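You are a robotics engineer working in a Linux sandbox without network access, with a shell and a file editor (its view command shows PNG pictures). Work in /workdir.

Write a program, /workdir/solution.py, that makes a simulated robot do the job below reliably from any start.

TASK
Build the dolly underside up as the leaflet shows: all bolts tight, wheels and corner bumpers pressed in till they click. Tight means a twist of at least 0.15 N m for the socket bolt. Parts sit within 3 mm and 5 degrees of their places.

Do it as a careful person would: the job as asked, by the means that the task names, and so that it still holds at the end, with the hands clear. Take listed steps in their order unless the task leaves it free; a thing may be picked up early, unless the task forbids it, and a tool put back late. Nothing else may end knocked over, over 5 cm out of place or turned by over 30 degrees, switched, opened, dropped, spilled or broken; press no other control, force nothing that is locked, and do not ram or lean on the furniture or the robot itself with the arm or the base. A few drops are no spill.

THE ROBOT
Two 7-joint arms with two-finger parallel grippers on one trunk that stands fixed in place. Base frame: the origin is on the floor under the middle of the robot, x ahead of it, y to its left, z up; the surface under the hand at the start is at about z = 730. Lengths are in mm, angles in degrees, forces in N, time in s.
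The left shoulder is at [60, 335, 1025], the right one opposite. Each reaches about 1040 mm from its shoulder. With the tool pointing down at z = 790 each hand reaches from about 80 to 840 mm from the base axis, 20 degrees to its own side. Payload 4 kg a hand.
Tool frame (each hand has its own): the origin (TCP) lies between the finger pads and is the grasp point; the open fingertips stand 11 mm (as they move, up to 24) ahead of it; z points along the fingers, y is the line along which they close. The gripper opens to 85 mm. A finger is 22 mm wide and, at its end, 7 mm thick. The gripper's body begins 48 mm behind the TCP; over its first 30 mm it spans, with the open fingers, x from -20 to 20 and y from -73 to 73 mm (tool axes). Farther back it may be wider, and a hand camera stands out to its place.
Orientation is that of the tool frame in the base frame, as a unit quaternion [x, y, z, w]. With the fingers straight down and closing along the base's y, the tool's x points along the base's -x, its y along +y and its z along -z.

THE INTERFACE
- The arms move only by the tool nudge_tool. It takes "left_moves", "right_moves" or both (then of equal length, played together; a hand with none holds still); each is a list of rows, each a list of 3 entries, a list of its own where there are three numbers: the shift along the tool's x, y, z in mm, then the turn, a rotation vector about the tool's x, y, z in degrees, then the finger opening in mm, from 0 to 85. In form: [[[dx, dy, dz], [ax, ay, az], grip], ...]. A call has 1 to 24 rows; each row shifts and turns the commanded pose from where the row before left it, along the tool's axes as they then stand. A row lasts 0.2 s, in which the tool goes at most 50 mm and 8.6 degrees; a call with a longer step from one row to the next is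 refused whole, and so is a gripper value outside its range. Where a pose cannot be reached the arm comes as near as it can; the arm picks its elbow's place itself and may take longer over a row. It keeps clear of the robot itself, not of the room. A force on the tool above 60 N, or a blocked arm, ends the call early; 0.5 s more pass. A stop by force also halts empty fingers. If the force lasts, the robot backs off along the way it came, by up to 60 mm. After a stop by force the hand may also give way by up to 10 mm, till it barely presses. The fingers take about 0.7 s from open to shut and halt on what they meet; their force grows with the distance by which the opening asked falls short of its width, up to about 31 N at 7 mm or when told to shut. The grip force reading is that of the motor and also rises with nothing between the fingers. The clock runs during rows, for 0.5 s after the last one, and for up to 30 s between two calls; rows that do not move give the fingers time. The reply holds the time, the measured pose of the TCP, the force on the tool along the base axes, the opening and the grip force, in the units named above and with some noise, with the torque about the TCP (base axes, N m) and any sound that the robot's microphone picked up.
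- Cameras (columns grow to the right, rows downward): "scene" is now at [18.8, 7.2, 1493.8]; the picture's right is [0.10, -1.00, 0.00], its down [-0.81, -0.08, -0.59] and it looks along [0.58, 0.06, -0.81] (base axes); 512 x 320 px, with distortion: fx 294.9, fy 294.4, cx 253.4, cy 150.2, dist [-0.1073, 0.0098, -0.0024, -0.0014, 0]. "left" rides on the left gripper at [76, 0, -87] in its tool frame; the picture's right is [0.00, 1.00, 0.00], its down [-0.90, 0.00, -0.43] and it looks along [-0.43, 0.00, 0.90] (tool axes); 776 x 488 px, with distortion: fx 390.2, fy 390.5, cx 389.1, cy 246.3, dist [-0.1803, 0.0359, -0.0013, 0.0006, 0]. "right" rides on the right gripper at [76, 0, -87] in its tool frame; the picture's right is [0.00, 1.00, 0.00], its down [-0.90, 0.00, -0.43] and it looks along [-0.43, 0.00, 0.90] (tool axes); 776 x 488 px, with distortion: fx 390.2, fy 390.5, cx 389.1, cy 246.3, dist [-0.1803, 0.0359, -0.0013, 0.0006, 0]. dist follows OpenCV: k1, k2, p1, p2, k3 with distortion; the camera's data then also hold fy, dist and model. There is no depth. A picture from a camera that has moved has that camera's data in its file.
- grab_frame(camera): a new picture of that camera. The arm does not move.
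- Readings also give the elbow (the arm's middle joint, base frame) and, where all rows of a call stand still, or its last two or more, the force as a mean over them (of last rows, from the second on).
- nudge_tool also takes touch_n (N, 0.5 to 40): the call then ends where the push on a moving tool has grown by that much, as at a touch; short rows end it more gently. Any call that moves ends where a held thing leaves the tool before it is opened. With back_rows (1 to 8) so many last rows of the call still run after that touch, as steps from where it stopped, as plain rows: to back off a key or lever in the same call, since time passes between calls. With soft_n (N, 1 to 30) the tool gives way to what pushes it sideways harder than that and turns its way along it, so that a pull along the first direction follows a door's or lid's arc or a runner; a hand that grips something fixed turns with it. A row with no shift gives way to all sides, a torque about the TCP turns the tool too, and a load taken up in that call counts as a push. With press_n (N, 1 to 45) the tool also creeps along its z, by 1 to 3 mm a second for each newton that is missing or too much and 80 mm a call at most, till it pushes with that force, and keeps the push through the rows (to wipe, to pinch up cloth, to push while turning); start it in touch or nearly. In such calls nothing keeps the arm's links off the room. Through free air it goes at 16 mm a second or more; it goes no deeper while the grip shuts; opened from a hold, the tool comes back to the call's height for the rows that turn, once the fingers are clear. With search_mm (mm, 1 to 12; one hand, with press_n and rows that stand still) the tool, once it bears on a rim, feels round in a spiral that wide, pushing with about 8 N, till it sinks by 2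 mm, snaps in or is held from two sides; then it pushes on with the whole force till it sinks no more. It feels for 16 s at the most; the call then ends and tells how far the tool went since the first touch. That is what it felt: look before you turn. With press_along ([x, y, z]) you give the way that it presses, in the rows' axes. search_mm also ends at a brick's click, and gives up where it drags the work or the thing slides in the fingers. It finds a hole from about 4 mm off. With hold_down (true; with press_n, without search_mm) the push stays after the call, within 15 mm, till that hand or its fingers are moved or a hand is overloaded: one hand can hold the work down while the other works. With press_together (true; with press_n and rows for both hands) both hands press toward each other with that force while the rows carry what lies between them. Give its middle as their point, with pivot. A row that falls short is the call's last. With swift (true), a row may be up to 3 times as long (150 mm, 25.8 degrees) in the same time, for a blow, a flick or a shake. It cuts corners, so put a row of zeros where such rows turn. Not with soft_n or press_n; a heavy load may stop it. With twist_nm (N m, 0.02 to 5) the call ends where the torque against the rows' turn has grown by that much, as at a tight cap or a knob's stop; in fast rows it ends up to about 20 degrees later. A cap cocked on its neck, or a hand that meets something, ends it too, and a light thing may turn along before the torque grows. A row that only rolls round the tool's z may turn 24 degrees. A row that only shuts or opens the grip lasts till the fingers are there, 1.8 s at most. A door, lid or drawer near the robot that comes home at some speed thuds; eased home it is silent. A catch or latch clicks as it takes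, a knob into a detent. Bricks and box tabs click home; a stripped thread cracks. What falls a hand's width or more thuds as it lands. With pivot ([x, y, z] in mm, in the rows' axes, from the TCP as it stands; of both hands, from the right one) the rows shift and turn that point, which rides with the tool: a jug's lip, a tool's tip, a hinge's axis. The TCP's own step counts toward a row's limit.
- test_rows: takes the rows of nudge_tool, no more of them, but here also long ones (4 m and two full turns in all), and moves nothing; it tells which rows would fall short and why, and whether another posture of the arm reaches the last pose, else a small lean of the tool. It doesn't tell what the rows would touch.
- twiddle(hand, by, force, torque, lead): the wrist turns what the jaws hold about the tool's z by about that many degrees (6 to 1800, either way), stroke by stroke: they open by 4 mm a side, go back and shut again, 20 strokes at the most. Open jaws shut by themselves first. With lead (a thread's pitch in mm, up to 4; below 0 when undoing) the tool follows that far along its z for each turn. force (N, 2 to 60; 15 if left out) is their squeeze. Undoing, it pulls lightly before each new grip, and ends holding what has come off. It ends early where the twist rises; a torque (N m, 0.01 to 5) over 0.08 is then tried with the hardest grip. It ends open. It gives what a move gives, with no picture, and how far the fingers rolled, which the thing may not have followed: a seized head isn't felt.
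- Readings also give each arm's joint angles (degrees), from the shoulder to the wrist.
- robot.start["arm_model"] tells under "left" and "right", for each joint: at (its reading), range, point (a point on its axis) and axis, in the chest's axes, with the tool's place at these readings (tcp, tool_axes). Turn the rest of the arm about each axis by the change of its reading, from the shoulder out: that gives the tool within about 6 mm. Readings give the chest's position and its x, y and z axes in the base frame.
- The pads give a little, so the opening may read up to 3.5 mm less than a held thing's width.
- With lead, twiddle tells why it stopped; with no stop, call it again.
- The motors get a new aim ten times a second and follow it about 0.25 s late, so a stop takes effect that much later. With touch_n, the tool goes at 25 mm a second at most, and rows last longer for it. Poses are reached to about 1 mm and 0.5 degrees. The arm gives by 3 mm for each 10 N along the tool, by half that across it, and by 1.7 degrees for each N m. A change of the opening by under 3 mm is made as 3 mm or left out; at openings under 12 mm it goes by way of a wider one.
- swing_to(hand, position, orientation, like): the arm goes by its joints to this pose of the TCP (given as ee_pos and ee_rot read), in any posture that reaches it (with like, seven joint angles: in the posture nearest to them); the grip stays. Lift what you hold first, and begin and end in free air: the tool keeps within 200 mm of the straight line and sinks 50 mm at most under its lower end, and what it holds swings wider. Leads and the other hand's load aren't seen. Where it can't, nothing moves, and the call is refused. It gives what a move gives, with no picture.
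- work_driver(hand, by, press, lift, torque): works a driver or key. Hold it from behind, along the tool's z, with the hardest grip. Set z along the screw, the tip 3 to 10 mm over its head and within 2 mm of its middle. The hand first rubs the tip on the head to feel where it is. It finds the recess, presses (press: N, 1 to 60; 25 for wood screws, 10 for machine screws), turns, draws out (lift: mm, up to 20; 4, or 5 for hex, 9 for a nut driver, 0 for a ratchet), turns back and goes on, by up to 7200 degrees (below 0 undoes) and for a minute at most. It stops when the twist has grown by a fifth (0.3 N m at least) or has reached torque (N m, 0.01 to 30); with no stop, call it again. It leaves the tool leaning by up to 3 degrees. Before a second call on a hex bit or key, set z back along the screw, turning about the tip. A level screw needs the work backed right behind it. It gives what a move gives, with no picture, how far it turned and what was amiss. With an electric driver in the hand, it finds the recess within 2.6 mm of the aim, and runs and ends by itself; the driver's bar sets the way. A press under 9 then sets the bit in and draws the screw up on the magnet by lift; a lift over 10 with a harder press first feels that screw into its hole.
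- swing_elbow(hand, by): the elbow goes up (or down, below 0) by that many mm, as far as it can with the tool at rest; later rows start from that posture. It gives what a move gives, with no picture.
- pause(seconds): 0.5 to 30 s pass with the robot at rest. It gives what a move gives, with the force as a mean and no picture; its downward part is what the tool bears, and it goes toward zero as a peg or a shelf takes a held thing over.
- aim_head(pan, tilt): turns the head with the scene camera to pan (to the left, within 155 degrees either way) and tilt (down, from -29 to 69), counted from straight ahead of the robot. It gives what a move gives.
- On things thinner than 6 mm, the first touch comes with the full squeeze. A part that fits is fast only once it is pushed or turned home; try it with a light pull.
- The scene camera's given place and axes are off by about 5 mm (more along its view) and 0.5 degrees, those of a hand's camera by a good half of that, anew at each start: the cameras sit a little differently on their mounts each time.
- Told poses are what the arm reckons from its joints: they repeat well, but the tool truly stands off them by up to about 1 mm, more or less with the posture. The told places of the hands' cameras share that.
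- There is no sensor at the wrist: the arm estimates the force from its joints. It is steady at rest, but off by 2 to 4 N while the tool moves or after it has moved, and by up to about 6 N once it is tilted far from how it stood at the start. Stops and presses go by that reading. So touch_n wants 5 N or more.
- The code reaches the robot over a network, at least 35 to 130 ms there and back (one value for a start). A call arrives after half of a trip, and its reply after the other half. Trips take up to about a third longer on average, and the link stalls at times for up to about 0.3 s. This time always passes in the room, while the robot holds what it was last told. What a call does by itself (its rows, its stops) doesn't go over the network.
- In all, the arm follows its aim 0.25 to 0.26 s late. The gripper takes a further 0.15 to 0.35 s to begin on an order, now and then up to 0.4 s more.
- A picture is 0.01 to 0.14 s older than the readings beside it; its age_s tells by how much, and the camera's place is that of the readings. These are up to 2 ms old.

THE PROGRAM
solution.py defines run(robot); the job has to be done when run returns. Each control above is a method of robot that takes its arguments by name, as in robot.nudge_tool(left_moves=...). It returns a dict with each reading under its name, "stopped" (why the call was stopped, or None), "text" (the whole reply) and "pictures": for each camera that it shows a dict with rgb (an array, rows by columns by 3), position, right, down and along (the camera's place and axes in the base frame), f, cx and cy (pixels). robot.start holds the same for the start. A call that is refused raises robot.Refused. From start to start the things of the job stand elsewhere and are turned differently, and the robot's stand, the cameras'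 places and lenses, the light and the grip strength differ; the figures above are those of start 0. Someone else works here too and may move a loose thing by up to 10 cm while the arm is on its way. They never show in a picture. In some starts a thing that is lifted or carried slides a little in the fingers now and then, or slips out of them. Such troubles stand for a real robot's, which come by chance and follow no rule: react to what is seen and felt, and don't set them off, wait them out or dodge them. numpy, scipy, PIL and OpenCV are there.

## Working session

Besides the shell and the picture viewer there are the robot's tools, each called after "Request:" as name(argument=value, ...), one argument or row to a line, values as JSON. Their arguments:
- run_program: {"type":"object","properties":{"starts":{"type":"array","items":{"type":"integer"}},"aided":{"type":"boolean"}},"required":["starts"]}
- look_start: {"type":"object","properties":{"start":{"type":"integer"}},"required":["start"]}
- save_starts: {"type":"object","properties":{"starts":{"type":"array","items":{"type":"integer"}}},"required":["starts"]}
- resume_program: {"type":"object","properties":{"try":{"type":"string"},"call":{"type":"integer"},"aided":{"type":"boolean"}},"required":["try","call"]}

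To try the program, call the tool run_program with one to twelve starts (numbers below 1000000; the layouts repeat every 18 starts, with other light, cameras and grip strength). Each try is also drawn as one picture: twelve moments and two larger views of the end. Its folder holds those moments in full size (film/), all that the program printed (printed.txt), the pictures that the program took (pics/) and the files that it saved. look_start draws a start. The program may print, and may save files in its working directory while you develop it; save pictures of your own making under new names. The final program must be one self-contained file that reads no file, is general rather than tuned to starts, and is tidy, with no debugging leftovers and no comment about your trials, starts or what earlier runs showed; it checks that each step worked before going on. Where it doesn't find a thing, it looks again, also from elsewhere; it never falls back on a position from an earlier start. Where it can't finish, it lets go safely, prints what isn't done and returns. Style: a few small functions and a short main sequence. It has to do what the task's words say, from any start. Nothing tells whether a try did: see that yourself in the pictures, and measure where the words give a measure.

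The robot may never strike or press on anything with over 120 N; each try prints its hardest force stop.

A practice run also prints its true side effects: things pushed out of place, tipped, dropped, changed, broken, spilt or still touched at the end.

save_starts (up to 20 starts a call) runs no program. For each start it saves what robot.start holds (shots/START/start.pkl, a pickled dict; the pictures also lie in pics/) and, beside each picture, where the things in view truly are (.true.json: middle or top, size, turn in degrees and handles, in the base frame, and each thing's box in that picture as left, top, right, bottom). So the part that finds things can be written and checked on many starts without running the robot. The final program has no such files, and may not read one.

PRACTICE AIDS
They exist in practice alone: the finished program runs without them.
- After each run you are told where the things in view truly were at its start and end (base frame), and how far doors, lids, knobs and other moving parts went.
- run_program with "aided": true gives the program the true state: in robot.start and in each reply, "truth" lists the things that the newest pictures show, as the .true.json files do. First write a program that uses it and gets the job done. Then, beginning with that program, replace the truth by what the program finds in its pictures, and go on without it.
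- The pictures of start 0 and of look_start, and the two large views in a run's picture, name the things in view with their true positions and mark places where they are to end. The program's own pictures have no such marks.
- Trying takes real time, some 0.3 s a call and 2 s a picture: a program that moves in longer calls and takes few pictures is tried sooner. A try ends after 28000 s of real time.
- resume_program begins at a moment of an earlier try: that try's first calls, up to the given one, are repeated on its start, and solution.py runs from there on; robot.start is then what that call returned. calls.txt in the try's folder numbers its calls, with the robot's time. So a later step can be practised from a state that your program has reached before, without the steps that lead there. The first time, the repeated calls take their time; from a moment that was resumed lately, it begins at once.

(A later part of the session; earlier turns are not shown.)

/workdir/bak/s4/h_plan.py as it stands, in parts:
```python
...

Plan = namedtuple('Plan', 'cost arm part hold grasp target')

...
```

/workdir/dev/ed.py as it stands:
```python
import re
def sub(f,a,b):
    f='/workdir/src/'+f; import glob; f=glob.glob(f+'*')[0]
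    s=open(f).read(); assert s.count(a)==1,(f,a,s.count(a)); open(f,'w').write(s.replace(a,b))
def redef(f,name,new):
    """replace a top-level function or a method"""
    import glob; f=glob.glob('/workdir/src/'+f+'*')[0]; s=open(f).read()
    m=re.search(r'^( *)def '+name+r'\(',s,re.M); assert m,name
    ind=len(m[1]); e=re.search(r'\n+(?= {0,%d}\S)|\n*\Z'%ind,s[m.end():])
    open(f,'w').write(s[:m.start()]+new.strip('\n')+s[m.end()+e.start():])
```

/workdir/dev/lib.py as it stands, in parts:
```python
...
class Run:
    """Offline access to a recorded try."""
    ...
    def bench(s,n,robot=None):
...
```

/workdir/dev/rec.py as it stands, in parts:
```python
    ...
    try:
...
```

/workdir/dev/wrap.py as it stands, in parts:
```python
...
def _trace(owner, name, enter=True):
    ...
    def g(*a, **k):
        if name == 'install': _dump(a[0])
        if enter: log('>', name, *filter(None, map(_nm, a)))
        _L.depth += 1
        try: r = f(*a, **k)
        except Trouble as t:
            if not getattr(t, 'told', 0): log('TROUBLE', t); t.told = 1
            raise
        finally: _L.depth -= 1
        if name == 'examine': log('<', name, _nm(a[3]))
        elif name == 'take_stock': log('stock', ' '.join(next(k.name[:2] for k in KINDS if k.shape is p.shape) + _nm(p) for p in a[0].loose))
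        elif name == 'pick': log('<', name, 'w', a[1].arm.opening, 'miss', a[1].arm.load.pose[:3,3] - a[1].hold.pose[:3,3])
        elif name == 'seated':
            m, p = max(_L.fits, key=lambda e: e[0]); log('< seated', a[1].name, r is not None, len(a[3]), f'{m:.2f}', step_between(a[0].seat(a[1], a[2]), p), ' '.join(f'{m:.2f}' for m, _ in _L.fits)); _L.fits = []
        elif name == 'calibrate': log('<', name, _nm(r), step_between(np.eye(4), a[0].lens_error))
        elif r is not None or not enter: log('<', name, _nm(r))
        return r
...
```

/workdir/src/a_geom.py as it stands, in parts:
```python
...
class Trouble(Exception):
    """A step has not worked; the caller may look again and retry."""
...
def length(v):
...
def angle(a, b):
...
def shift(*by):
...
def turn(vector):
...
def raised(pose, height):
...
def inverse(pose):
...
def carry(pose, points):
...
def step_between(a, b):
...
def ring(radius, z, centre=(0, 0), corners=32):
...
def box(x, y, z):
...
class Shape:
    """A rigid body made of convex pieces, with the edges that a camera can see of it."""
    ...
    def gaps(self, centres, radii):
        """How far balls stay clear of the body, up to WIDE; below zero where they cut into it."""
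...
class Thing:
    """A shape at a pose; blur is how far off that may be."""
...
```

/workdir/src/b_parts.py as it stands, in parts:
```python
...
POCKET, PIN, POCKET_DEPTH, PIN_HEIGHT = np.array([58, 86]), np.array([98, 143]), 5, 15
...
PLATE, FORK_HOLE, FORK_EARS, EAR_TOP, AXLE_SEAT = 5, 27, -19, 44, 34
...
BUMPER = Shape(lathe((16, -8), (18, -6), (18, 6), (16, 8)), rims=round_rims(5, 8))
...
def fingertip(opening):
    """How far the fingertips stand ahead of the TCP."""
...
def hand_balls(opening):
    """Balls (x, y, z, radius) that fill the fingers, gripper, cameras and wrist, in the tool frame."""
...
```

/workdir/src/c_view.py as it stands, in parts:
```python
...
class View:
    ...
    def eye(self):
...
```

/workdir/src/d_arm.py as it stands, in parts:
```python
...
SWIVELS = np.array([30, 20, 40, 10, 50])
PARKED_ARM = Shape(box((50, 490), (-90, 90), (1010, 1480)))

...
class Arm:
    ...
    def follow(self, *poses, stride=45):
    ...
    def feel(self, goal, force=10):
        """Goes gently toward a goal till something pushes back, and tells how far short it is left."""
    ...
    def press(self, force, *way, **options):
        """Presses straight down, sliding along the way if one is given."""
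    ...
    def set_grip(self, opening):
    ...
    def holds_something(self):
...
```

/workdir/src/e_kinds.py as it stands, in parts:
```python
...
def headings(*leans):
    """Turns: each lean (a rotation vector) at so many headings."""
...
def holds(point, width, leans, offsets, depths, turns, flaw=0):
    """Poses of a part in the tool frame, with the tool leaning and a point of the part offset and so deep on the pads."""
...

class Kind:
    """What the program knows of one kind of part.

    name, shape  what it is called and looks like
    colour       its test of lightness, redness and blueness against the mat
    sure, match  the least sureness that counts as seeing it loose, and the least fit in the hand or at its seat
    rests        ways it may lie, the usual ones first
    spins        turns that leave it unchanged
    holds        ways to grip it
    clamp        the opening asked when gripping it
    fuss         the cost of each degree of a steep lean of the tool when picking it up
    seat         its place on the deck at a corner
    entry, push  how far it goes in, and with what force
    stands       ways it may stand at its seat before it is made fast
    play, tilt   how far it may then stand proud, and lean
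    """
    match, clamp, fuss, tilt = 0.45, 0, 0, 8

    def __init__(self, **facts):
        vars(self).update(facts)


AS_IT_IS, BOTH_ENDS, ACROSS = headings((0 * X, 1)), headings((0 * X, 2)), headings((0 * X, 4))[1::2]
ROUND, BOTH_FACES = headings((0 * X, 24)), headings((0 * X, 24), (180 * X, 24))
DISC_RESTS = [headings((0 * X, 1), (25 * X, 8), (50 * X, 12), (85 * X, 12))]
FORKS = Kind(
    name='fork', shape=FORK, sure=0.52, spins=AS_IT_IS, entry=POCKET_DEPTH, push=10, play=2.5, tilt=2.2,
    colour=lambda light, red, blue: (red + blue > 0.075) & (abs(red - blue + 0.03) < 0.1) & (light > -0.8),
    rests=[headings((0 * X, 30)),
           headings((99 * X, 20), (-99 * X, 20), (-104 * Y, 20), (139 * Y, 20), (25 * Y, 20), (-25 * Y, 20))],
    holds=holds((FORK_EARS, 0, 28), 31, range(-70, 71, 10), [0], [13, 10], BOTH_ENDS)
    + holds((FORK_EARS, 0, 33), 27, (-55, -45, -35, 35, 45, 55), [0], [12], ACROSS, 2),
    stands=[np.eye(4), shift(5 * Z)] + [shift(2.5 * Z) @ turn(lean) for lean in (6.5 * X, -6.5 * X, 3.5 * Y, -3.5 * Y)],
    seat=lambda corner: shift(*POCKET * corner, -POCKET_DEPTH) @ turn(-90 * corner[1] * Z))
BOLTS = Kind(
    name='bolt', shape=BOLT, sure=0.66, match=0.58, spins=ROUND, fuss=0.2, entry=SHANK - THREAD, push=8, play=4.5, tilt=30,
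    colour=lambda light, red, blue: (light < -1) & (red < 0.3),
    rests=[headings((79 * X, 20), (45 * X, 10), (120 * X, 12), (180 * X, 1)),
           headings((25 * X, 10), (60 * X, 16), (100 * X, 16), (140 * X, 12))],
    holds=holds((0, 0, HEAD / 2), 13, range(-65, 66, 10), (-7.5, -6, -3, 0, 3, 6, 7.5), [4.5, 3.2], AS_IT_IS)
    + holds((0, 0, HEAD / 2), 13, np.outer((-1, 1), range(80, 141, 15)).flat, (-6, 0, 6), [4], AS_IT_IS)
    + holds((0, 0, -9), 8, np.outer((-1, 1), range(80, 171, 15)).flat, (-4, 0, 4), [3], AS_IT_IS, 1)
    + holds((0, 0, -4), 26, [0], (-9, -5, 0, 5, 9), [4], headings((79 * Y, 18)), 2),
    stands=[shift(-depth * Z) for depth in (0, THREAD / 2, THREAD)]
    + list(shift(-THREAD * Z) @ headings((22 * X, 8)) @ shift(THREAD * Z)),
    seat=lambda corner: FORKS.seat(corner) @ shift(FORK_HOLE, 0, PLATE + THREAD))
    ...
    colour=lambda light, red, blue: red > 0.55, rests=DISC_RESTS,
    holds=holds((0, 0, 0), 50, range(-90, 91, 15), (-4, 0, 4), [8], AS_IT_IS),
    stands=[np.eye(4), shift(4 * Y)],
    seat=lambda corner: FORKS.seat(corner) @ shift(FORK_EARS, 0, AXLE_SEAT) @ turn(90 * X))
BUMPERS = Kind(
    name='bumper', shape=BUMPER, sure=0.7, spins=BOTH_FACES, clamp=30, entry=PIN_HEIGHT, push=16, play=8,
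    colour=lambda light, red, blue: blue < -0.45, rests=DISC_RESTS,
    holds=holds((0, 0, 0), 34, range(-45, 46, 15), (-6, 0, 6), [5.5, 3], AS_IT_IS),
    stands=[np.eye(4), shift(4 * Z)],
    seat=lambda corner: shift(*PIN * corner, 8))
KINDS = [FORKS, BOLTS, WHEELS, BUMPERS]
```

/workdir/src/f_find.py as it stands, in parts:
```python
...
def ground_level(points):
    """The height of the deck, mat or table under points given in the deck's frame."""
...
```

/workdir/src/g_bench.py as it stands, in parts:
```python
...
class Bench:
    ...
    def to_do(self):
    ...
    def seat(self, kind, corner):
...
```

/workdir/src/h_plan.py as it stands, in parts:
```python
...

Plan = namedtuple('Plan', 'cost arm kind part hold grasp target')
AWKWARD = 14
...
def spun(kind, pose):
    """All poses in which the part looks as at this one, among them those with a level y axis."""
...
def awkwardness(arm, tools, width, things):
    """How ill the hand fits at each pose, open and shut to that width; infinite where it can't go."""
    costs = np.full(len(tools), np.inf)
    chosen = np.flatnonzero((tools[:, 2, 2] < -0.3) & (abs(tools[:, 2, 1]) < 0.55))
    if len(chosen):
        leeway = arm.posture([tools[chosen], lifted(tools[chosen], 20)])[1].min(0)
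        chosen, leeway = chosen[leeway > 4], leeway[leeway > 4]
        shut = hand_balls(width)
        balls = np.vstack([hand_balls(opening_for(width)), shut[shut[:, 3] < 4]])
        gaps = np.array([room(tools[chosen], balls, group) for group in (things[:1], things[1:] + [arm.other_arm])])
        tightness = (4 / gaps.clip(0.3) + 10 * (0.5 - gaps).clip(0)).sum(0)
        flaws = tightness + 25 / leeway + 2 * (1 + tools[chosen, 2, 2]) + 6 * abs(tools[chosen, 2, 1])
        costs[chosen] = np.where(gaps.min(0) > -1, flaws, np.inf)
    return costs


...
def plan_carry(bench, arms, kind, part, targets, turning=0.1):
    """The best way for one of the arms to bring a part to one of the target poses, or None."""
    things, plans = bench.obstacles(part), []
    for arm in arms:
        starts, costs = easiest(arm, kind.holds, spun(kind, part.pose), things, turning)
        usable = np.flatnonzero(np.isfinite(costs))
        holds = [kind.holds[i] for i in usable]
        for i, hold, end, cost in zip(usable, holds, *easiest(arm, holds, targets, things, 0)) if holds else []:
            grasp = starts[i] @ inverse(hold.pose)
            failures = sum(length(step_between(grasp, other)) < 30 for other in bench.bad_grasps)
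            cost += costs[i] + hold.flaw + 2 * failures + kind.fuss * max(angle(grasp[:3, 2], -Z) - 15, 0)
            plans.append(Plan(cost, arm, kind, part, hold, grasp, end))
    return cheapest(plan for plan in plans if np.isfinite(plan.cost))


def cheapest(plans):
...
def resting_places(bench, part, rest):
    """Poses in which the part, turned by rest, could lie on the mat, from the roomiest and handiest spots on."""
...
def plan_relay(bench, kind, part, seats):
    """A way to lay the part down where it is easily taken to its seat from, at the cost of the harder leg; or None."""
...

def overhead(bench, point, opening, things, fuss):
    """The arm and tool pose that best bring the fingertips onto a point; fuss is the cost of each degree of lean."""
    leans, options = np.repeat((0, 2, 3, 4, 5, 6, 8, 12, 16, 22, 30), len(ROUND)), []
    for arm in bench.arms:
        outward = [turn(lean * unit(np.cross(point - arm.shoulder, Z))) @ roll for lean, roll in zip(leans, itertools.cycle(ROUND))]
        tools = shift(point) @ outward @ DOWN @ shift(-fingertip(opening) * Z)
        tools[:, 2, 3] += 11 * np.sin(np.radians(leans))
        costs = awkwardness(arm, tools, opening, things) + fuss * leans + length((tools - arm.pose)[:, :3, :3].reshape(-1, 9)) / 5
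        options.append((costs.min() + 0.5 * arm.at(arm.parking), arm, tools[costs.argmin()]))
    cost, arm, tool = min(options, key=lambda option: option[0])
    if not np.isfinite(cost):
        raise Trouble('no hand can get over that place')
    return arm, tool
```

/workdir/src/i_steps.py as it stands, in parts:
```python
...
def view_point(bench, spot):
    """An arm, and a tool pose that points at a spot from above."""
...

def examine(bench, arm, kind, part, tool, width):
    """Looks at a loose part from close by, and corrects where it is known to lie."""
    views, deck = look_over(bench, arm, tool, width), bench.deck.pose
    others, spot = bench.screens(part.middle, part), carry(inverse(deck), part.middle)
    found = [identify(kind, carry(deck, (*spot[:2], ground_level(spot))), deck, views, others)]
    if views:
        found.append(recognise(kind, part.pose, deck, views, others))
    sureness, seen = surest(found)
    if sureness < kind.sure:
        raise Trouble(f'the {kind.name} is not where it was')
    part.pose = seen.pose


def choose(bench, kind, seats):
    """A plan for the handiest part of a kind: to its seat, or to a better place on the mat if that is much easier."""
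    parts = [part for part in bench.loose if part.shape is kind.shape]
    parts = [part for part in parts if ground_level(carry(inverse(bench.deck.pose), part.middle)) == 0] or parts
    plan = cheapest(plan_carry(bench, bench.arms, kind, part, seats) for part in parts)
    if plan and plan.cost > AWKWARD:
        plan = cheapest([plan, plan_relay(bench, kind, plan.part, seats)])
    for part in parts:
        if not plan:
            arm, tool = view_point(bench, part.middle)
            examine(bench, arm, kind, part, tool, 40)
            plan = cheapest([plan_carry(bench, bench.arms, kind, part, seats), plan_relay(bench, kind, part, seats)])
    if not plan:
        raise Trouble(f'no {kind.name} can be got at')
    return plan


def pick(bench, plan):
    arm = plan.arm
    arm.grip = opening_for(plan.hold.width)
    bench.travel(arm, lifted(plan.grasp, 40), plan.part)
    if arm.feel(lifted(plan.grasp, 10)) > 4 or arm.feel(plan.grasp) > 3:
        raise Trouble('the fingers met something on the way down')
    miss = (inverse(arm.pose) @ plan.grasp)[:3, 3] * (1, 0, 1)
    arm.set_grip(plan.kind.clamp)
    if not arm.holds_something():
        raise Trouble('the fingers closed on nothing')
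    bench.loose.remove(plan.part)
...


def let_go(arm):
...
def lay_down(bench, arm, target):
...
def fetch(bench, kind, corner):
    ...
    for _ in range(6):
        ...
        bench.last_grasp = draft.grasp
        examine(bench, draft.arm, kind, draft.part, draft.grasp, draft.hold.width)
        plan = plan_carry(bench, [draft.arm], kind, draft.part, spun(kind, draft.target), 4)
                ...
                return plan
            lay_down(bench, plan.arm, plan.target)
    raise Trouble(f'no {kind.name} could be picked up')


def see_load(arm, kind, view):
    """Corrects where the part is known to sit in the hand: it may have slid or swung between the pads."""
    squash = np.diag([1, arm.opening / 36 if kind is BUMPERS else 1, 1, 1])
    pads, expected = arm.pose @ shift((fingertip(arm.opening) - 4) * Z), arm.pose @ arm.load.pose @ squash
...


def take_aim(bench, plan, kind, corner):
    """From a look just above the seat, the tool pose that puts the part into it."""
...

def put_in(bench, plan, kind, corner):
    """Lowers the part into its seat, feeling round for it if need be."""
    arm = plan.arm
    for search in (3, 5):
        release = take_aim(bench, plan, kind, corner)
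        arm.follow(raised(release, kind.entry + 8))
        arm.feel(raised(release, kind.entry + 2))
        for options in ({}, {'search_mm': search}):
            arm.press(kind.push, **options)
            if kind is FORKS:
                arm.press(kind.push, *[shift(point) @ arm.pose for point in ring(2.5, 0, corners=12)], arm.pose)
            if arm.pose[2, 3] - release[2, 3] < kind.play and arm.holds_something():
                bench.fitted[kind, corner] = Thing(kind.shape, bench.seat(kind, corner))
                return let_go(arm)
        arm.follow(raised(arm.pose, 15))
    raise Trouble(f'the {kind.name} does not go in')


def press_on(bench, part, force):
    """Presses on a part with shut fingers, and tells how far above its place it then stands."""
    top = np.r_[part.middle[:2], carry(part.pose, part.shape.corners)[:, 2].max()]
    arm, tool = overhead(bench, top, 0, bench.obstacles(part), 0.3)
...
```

View /workdir/view/a.png

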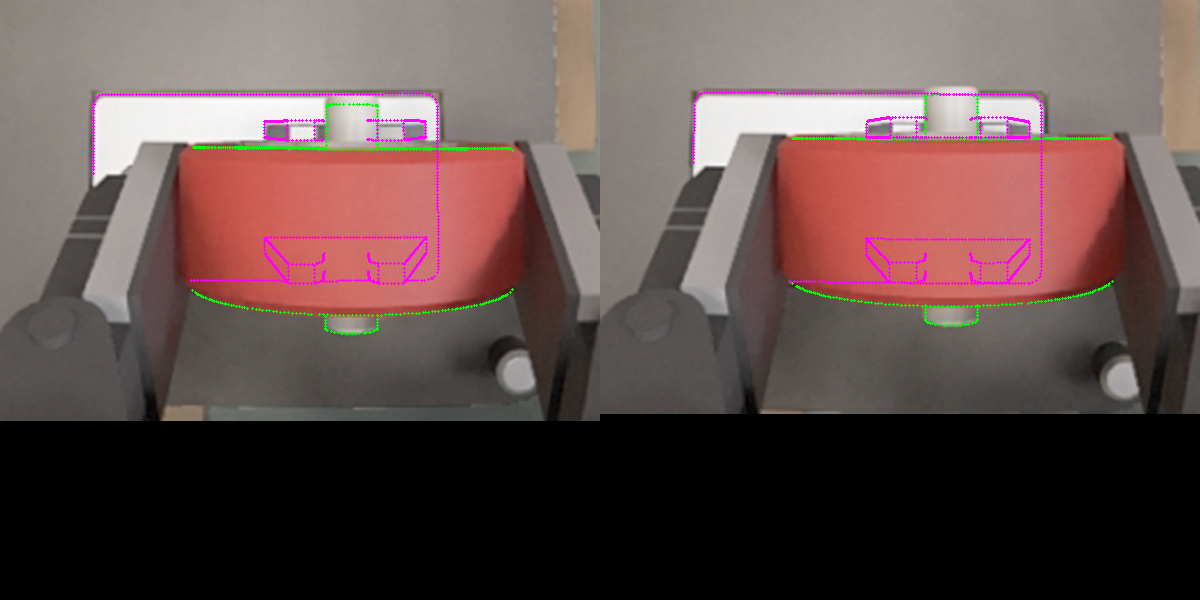

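```bash
cd /workdir; cat > /tmp/e.py <<'EOF'
exec(open('dev/ed.py').read())
sub('i',"squash = np.diag([1, arm.opening / 36 if kind is BUMPERS else 1, 1, 1])","squash = np.diag([0.98, (arm.opening + 35) / 72, 0.98, 1]) if kind is BUMPERS else np.eye(4)")
sub('d',"PARKED_ARM = Shape(box((50, 490), (-90, 90), (1010, 1480)))","PARKED_ARM = Shape(box((50, 500), (-120, 120), (1000, 1480)))")
sub('h',"""        flaws = tightness + 25 / leeway + 2 * (1 + tools[chosen, 2, 2]) + 6 * abs(tools[chosen, 2, 1])
""","""        lean = 2 * (1 + tools[chosen, 2, 2]) + 6 * abs(tools[chosen, 2, 1])
        flaws = tightness + lean + 25 / leeway + (-arm.sign * tools[chosen, 1, 3] - 300).clip(0) / 30
""")
redef('i','put_in','''
def put_in(bench, plan, kind, corner):
    """Lowers the part into its seat, feeling round for it if need be."""
    arm = plan.arm
    for _ in range(2):
        release = take_aim(bench, plan, kind, corner)
        arm.follow(raised(release, kind.entry + 8))
        arm.feel(raised(release, kind.entry + 2))
        for options in ({}, {'search_mm': 3}, {'search_mm': 5}):
            arm.press(kind.push, **options)
            if kind is FORKS:
                arm.press(kind.push, *[shift(point) @ arm.pose for point in ring(2.5, 0, corners=12)], arm.pose)
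            miss = step_between(release, arm.pose)
            if length(miss[:2]) > 7.5 or not arm.holds_something():
                break
            if miss[2] < kind.play:
                bench.fitted[kind, corner] = Thing(kind.shape, bench.seat(kind, corner))
                return let_go(arm)
        arm.follow(raised(arm.pose, 15))
    raise Trouble(f'the {kind.name} does not go in')
''')
sub('e',"""    holds        ways to grip it
""","""    holds        ways to grip it
    tumbles      ways to set it down so that it falls over, or lies handier than before
""")
sub('e',"""    + holds((FORK_EARS, 0, 33), 27, (-55, -45, -35, 35, 45, 55), [0], [12], ACROSS, 2),
""","""    + holds((FORK_EARS, 0, 33), 27, (-55, -45, -35, 35, 45, 55), [0], [12], ACROSS, 2)
    + holds((0, 0, PLATE / 2), 44, range(45, 316, 15), (-8, 8), [7], AS_IT_IS, 4),
    tumbles=[25 * Y, -25 * Y, -104 * Y, 99 * X, -99 * X],
""")
sub('e',"""    + holds((0, 0, -9), 8, np.outer((-1, 1), range(80, 171, 15)).flat, (-4, 0, 4), [3], AS_IT_IS, 1)
""","""    + holds((0, 0, -11), 8, range(75, 286, 15), (-4, 0, 4), [6, 2.5], AS_IT_IS)
""")
sub('e',"""headings((79 * Y, 18)), 2),
""","""headings((79 * Y, 18)), 2),
    tumbles=[120 * X, 45 * X],
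""")
sub('e',"""    holds=holds((0, 0, 0), 50, range(-90, 91, 15), (-4, 0, 4), [8], AS_IT_IS),
""","""    holds=holds((0, 0, 0), 50, range(-90, 91, 15), (-4, 0, 4), [8], AS_IT_IS) + face_holds(18, 20),
    tumbles=[30 * X, 60 * X],
""")
sub('e',"""    holds=holds((0, 0, 0), 34, range(-45, 46, 15), (-6, 0, 6), [5.5, 3], AS_IT_IS),
    stands=[np.eye(4), shift(4 * Z)],
""","""    holds=holds((0, 0, 0), 34, range(-90, 91, 15), (-6, 0, 6), [5.5, 3], AS_IT_IS) + face_holds(11, 16),
    tumbles=[30 * X, 60 * X],
    stands=[shift(height * Z) for height in (0, 4, 8)],
""")
sub('e',"clamp=30, entry=PIN_HEIGHT, push=16, play=8,","entry=PIN_HEIGHT, push=16, play=9,")
sub('e',"match, clamp, fuss, tilt = 0.45, 0, 0, 8","match, fuss, tilt = 0.45, 0, 12")
sub('e',"    clamp        the opening asked when gripping it\n","")
sub('i',"arm.set_grip(plan.kind.clamp)","arm.set_grip(plan.hold.width - 4 if plan.part.shape is BUMPER else 0)")
sub('h',"'cost arm kind part hold grasp target'","'cost arm part hold grasp target'")
sub('h',"Plan(cost, arm, kind, part,","Plan(cost, arm, part,")
sub('e','''class Kind:''','''def face_holds(radius, width):
    """Holds on the two faces of a disc, so far from its axis."""
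    return holds((radius, 0, 0), width, [0], (-5, 0, 5), [7, 3], [turn(90 * X) @ turn(90 * Z) @ turn(90 * Z) @ turn(-90 * Z)], 3)


class Kind:''')
sub('h','''def overhead(''','''def plan_tumble(bench, kind, part):
    """A way to get the part into the open when it can't well be laid down the usual way up; or None."""
    plans = []
    for rank, lean in enumerate(kind.tumbles):
        places = resting_places(bench, part, turn(lean))
        plan = plan_carry(bench, bench.arms, kind, part, np.concatenate([spun(kind, place) for place in places]))
        plans.append(plan and plan._replace(cost=plan.cost + 8 + 2 * rank))
    return cheapest(plans)


def plan_any(bench, kind, part, seats):
    """The best way to get a part to its seat, by way of the mat if going straight there is awkward; or None."""
    plan = plan_carry(bench, bench.arms, kind, part, seats)
    if not plan or plan.cost > AWKWARD:
        plan = cheapest([plan, plan_relay(bench, kind, part, seats)])
    if not plan or plan.cost > 1.5 * AWKWARD:
        plan = cheapest([plan, plan_tumble(bench, kind, part)])
    return plan


def overhead(''')
redef('i','choose','''
def choose(bench, kind, seats):
    """A plan for the handiest part of a kind; parts that have fallen onto the deck go first."""
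    parts = [part for part in bench.loose if part.shape is kind.shape]
    parts = [part for part in parts if ground_level(carry(inverse(bench.deck.pose), part.middle)) == 0] or parts
    plan = cheapest(plan_carry(bench, bench.arms, kind, part, seats) for part in parts)
    if not plan or plan.cost > AWKWARD:
        plan = cheapest(plan_any(bench, kind, part, seats) for part in parts)
    for part in parts:
        if not plan:
            arm, tool = view_point(bench, part.middle)
            examine(bench, arm, kind, part, tool, 40)
            plan = plan_any(bench, kind, part, seats)
    if not plan:
        raise Trouble(f'no {kind.name} can be got at')
    return plan
''')
EOF
python /tmp/e.py; cat > /tmp/t.py <<'EOF'
exec(open('/workdir/dev/lib.py').read())
h=face_holds(18,20)[2]; print(h.pose, carry(h.pose,(18,0,0)), fingertip(20))
def show(p): return p and f'{p.arm.side} c{p.cost:.1f} at {p.part.middle} t{angle(p.grasp[:3,2],-Z):.0f}>{angle((p.target@inverse(p.hold.pose))[:3,2],-Z):.0f} w{p.hold.width} h{p.hold.pose[:3,3]} to {p.target[:3,3]}/{angle(p.target[:3,2],Z):.0f}'
for run,n,kind in (('022_start40',997,BUMPERS),('022_start36',380,BOLTS),('022_start36',458,BOLTS),('022_start36',535,BOLTS),('018_start18',563,BOLTS)):
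    r=Run(run); B=r.bench(n); p=[p for p in B.loose if p.shape is kind.shape][0]; seats=spun(kind,B.seat(*B.to_do()[0])); t=time.time()
    print(run,n,angle(p.pose[:3,2],Z))
    print('  direct',show(plan_carry(B,B.arms,kind,p,seats)),round(time.time()-t))
    print('  relay',show(plan_relay(B,kind,p,seats)),round(time.time()-t))
    print('  tumble',show(plan_tumble(B,kind,p)),round(time.time()-t))
EOF
python /tmp/t.py
```

```text
[[ 0.    1.    0.   -0.  ]
 [ 0.    0.   -1.   -0.  ]
 [-1.    0.   -0.   35.08]
 [ 0.    0.    0.    1.  ]] [ 0.    0.   17.08] 24.081049481384603
022_start40 997 90.29620315011911
  direct None 0
  relay None 3
  tumble left c13.1 at [642.21 -19.38 759.88] t15>45 w34 h[ 0.    0.   17.53] to [ 630.39 -189.7   757.09]/30 11
022_start36 380 121.53371335541034
  direct None 0
  relay right c24.2 at [ 509.92 -406.18  741.46] t61>0 w26 h[-12.01  -2.52  18.97] to [400.61  35.89 748.55]/79 6
  tumble right c20.4 at [ 509.92 -406.18  741.46] t13>0 w8 h[-5.53  0.   27.29] to [413.81 159.83 751.14]/120 10
022_start36 458 178.02379521947412
  direct None 1
  relay None 3
  tumble right c12.9 at [ 507.94 -408.77  742.18] t13>45 w8 h[-2.85  0.   32.42] to [ 521.21 -236.46  751.45]/120 10
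022_start36 535 175.93211643560545
  direct None 1
  relay right c42.8 at [ 509.33 -407.53  742.38] t71>26 w8 h[-6.63  0.   24.64] to [400.61  35.89 748.55]/79 8
  tumble right c13.0 at [ 509.33 -407.53  742.38] t11>45 w8 h[-2.85  0.   32.42] to [ 521.21 -236.46  751.45]/120 14
018_start18 563 118.0466931268042
  direct None 1
  relay right c24.7 at [ 510.06 -406.47  741.05] t58>0 w26 h[-8.01 -2.52 18.97] to [399.73  46.37 748.76]/79 6
  tumble right c18.1 at [ 510.06 -406.47  741.05] t13>0 w8 h[-5.53  0.   27.29] to [413.11 170.31 751.36]/120 10
```

```bash
cd /workdir; cat > /tmp/e.py <<'EOF'
exec(open('dev/ed.py').read())
sub('e',"[turn(90 * X) @ turn(90 * Z) @ turn(90 * Z) @ turn(-90 * Z)]","[turn(90 * X) @ turn(90 * Z)]")
sub('e',"""        vars(self).update(facts)
""","""        vars(self).update(facts)
        self.holds = [hold for hold in self.holds if self.fits_between_fingers(hold)]

    def fits_between_fingers(self, hold):
        balls = hand_balls(hold.width + 3)
        return self.shape.gaps(carry(inverse(hold.pose), balls[:, :3]), balls[:, 3]).min() > 0
""")
sub('i',"""            lay_down(bench, plan.arm, plan.target)
    raise""","""            lay_down(bench, plan.arm, plan.target)
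            examine(bench, kind, bench.loose[-1], *view_point(bench, plan.target[:3, 3]), 40)
    raise""")
sub('i',"def examine(bench, arm, kind, part, tool, width):","def examine(bench, kind, part, arm, tool, width):")
sub('i',"""            arm, tool = view_point(bench, part.middle)
            examine(bench, arm, kind, part, tool, 40)
""","""            examine(bench, kind, part, *view_point(bench, part.middle), 40)
""")
sub('i',"examine(bench, draft.arm, kind, draft.part, draft.grasp, draft.hold.width)","examine(bench, kind, draft.part, draft.arm, draft.grasp, draft.hold.width)")
EOF
python /tmp/e.py; sed -i "s/log('<', name, _nm(a\[3\]))/log('<', name, _nm(a[2]))/" dev/wrap.py; cat > /tmp/t2.py <<'EOF'
exec(open('/workdir/dev/lib.py').read())
import collections
src=open('/workdir/src/e_kinds.py').read().replace("if self.fits_between_fingers(hold)","")
G=dict(globals()); exec(src,G)
for k,k0 in zip(KINDS,G['KINDS']):
    lost=[h for h in k0.holds if not k.fits_between_fingers(h)]
    print(k.name,len(k0.holds),len(k.holds),collections.Counter((h.width,round(angle(h.pose[:3,2],-Z))) for h in lost))
EOF
python /tmp/t2.py; python /tmp/t.py
```

```text
fork 110 106 Counter({(44, 90): 4})
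bolt 406 380 Counter({(8, 105): 8, (8, 75): 6, (8, 90): 6, (8, 120): 4, (8, 135): 2})
wheel 45 45 Counter()
bumper 84 84 Counter()
[[ 0.    1.    0.   -0.  ]
 [ 0.    0.   -1.   -0.  ]
 [-1.    0.   -0.   35.08]
 [ 0.    0.    0.    1.  ]] [ 0.    0.   17.08] 24.081049481384603
022_start40 997 90.29620315011911
  direct None 0
  relay None 3
  tumble left c13.1 at [642.21 -19.38 759.88] t15>45 w34 h[ 0.    0.   17.53] to [ 630.39 -189.7   757.09]/30 11
022_start36 380 121.53371335541034
  direct None 0
  relay right c24.2 at [ 509.92 -406.18  741.46] t61>0 w26 h[-12.01  -2.52  18.97] to [400.61  35.89 748.55]/79 5
  tumble right c20.4 at [ 509.92 -406.18  741.46] t13>0 w8 h[-5.53  0.   27.29] to [413.81 159.83 751.14]/120 8
022_start36 458 178.02379521947412
  direct None 1
  relay None 3
  tumble right c12.9 at [ 507.94 -408.77  742.18] t13>45 w8 h[-2.85  0.   32.42] to [ 521.21 -236.46  751.45]/120 8
022_start36 535 175.93211643560545
  direct None 1
  relay None 3
  tumble right c13.0 at [ 509.33 -407.53  742.38] t11>45 w8 h[-2.85  0.   32.42] to [ 521.21 -236.46  751.45]/120 8
018_start18 563 118.0466931268042
  direct None 0
  relay right c24.7 at [ 510.06 -406.47  741.05] t58>0 w26 h[-8.01 -2.52 18.97] to [399.73  46.37 748.76]/79 5
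  tumble right c18.1 at [ 510.06 -406.47  741.05] t13>0 w8 h[-5.53  0.   27.29] to [413.11 170.31 751.36]/120 8
```

```bash
cd /workdir && ls bak src dev && wc -l src/*.py && cp -r src bak/s6 && cat dev/mk.sh && cat dev/wrap.py
```

```text
bak:
s2
s3
s4
s5
src_0805

dev:
_res.py
base0.py
base1.py
cal1.py
camu.py
e1.py
e2.py
e3.py
e4.py
e5.py
e6.py
e7.py
e8.py
e9.py
ed.py
fitshape.py
holds.py
kin1.py
lg.sh
lib.py
m1.py
mk.sh
n1.py
only.py
pics.py
rec.py
resume.py
shapes.py
sheet.py
show.py
sv.py
t1.py
t10.py
t11.py
t12.py
t2.py
t3.py
t4.py
t5.py
t6.py
t7.py
t8.py
t9.py
tr.sh
v0.py
wrap.py
x1.py

src:
a_geom.py
b_parts.py
c_view.py
d_arm.py
e_kinds.py
f_find.py
g_bench.py
h_plan.py
i_steps.py
  185 src/a_geom.py
   83 src/b_parts.py
  137 src/c_view.py
  160 src/d_arm.py
   93 src/e_kinds.py
  132 src/f_find.py
  182 src/g_bench.py
  139 src/h_plan.py
  304 src/i_steps.py
 1415 total
#!/bin/bash
cd /workdir; cat src/*.py dev/wrap.py $@ > solution.py; python -c "import solution"


# ======== development wrapper
import pickle, time, os, traceback, types
np.set_printoptions(precision=1, suppress=True, linewidth=200)
_L = types.SimpleNamespace(f=None, n=0, clock=0, depth=0, bench=None, rec=None)
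def log(*a):
    print(f'[{_L.n} {_L.clock:.0f}]' + ' ' * _L.depth, *a, file=_L.f, flush=True)
def _p(T): return f'{T[:3,3]}'
class Spy:
    def __init__(s, robot): s.r, s.start, s.Refused = robot, robot.start, robot.Refused
    def __getattr__(s, name):
        def call(**k):
            _L.n += 1
            try: d = getattr(s.r, name)(**k)
            except s.Refused as e:
                log('REFUSED', name, e)
                if _L.rec: pickle.dump((name, k, str(e)), _L.rec); _L.rec.flush()
                raise
            if _L.rec:
                c = dict(d); c['pictures'] = {a: {x: y for x, y in b.items() if x != 'rgb'} for a, b in d.get('pictures', {}).items()}
                pickle.dump((name, k, c), _L.rec); _L.rec.flush()
            _L.clock = d.get('clock', _L.clock)
            side = k.get('hand') or ('left' if 'left_moves' in k else 'right')
            skip = ('clock', 'left_', 'right_', 'left joints', 'right joints', 'chest', 'head pan')
            extra = ' | '.join(l for l in d['text'].split('\n') if l and not l.startswith(skip)).replace('the commanded pose now lies on the row\'s line, as far along as the tool got', '')
            if name == 'test_rows':
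                if 'fall short' in d['text']: log('test_rows', d['text'][:200].replace('\n', ' '))
            elif name != 'grab_frame' and (extra or name != 'nudge_tool' or 'press_n' in k):
                log(name, side, {a: b for a, b in k.items() if a in ('press_n', 'search_mm', 'touch_n', 'by')}, d[side + '_ee_pos'], 'F', d[side + '_wrist_force'], 'w', d[side + '_grip_width'], extra)
            return d
        return call
def _nm(x):
    if isinstance(x, Kind): return x.name
    if isinstance(x, Arm): return x.side
    if isinstance(x, Plan): return f'Plan({x.arm.side} {x.cost:.1f} at {x.part.middle} tilt {angle(x.grasp[:3,2],-Z):.0f}>{angle((x.target@inverse(x.hold.pose))[:3,2],-Z):.0f} w{x.hold.width} hold {x.hold.pose[:3,3]} to {_p(x.target)})'
    if isinstance(x, Thing): return f'{x.middle}/{angle(x.pose[:3,2],Z):.0f}'
    if isinstance(x, np.ndarray): return _p(x) if x.shape == (4, 4) else ''
    if isinstance(x, (float, np.floating)): return f'{x:.2f}'
    if isinstance(x, tuple): return '(' + ','.join(map(_nm, x)) + ')'
    return str(x) if isinstance(x, (int, bool, str, type(None), np.bool_)) else ''
def _trace(owner, name, enter=True):
    f = owner[name] if isinstance(owner, dict) else getattr(owner, name)
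    def g(*a, **k):
        if name == 'install': _dump(a[0])
        if enter: log('>', name, *filter(None, map(_nm, a)))
        _L.depth += 1
        try: r = f(*a, **k)
        except Trouble as t:
            if not getattr(t, 'told', 0): log('TROUBLE', t); t.told = 1
            raise
        finally: _L.depth -= 1
        if name == 'examine': log('<', name, _nm(a[2]))
        elif name == 'take_stock': log('stock', ' '.join(next(k.name[:2] for k in KINDS if k.shape is p.shape) + _nm(p) for p in a[0].loose))
        elif name == 'pick': log('<', name, 'w', a[1].arm.opening, 'miss', a[1].arm.load.pose[:3,3] - a[1].hold.pose[:3,3])
        elif name == 'seated':
            m, p = max(_L.fits, key=lambda e: e[0]); log('< seated', a[1].name, r is not None, len(a[3]), f'{m:.2f}', step_between(a[0].seat(a[1], a[2]), p), ' '.join(f'{m:.2f}' for m, _ in _L.fits)); _L.fits = []
        elif name == 'calibrate': log('<', name, _nm(r), step_between(np.eye(4), a[0].lens_error))
        elif r is not None or not enter: log('<', name, _nm(r))
        return r
    if isinstance(owner, dict): owner[name] = g
    else: setattr(owner, name, g)
for _n in 'install examine pick lay_down put_in tighten click_home recover press_on take_aim'.split():
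    if _n in globals(): _trace(globals(), _n)
for _n in 'choose calibrate identify'.split(): _trace(globals(), _n, False)
for _n in 'take_stock seated'.split(): _trace(Bench, _n, False)
_locate = locate
def locate(shape, pose, views, slack, others=(), axes=np.eye(4)):
    p, m = _locate(shape, pose, views, slack, others, axes)
    if slack[0] == 2: _L.fits = getattr(_L, 'fits', []) + [(m, p)]
    if slack[0] == 2.5: _L.held = getattr(_L, 'held', []) + [m]
    if slack[0] == 1.5: log('locate', {FORK: 'fork', BOLT: 'bolt', WHEEL: 'wheel', BUMPER: 'bumper', DECK: 'deck'}[shape], f'{m:.2f}', step_between(inverse(axes) @ pose @ shift(shape.middle), inverse(axes) @ p @ shift(shape.middle)))
    return p, m
_see = see_load
def see_load(arm, kind, view):
    before, _L.held = arm.load.pose @ shift(kind.shape.middle), []
    try: _see(arm, kind, view)
    finally: log('held', kind.name, f'{_L.held[0]:.2f} {max(_L.held):.2f}', step_between(before, arm.load.pose @ shift(kind.shape.middle)))
def _dump(b):
    _L.bench = b; nm = lambda t: next(k.name for k in KINDS if k.shape is t.shape)
    if _L.rec: pickle.dump(dict(deck=b.deck.pose, loose=[(nm(t), t.pose) for t in b.loose], fitted={(k.name, c): t.pose for (k, c), t in b.fitted.items()},
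        done={(k.name, c) for k, c in b.done}, arms=[(a.lens, a.lens_error, a.mat, a.grip) for a in b.arms], start=b.robot.start if _L.n < 90 else None), open(f'state{_L.n}.pkl', 'wb'))
_run = run
def run(robot):
    _L.f = open('log.txt', 'w'); _L.rec = open('rec.pkl', 'wb'); pickle.dump(robot.start, _L.rec)
    t = time.time()
    try: _run(Spy(robot))
    except Exception: traceback.print_exc(file=_L.f); _L.f.flush(); print(traceback.format_exc()[-600:])
    print(f'clock {_L.clock:.0f} calls {_L.n} cpu {time.process_time():.0f} real {time.time()-t:.0f}')
```

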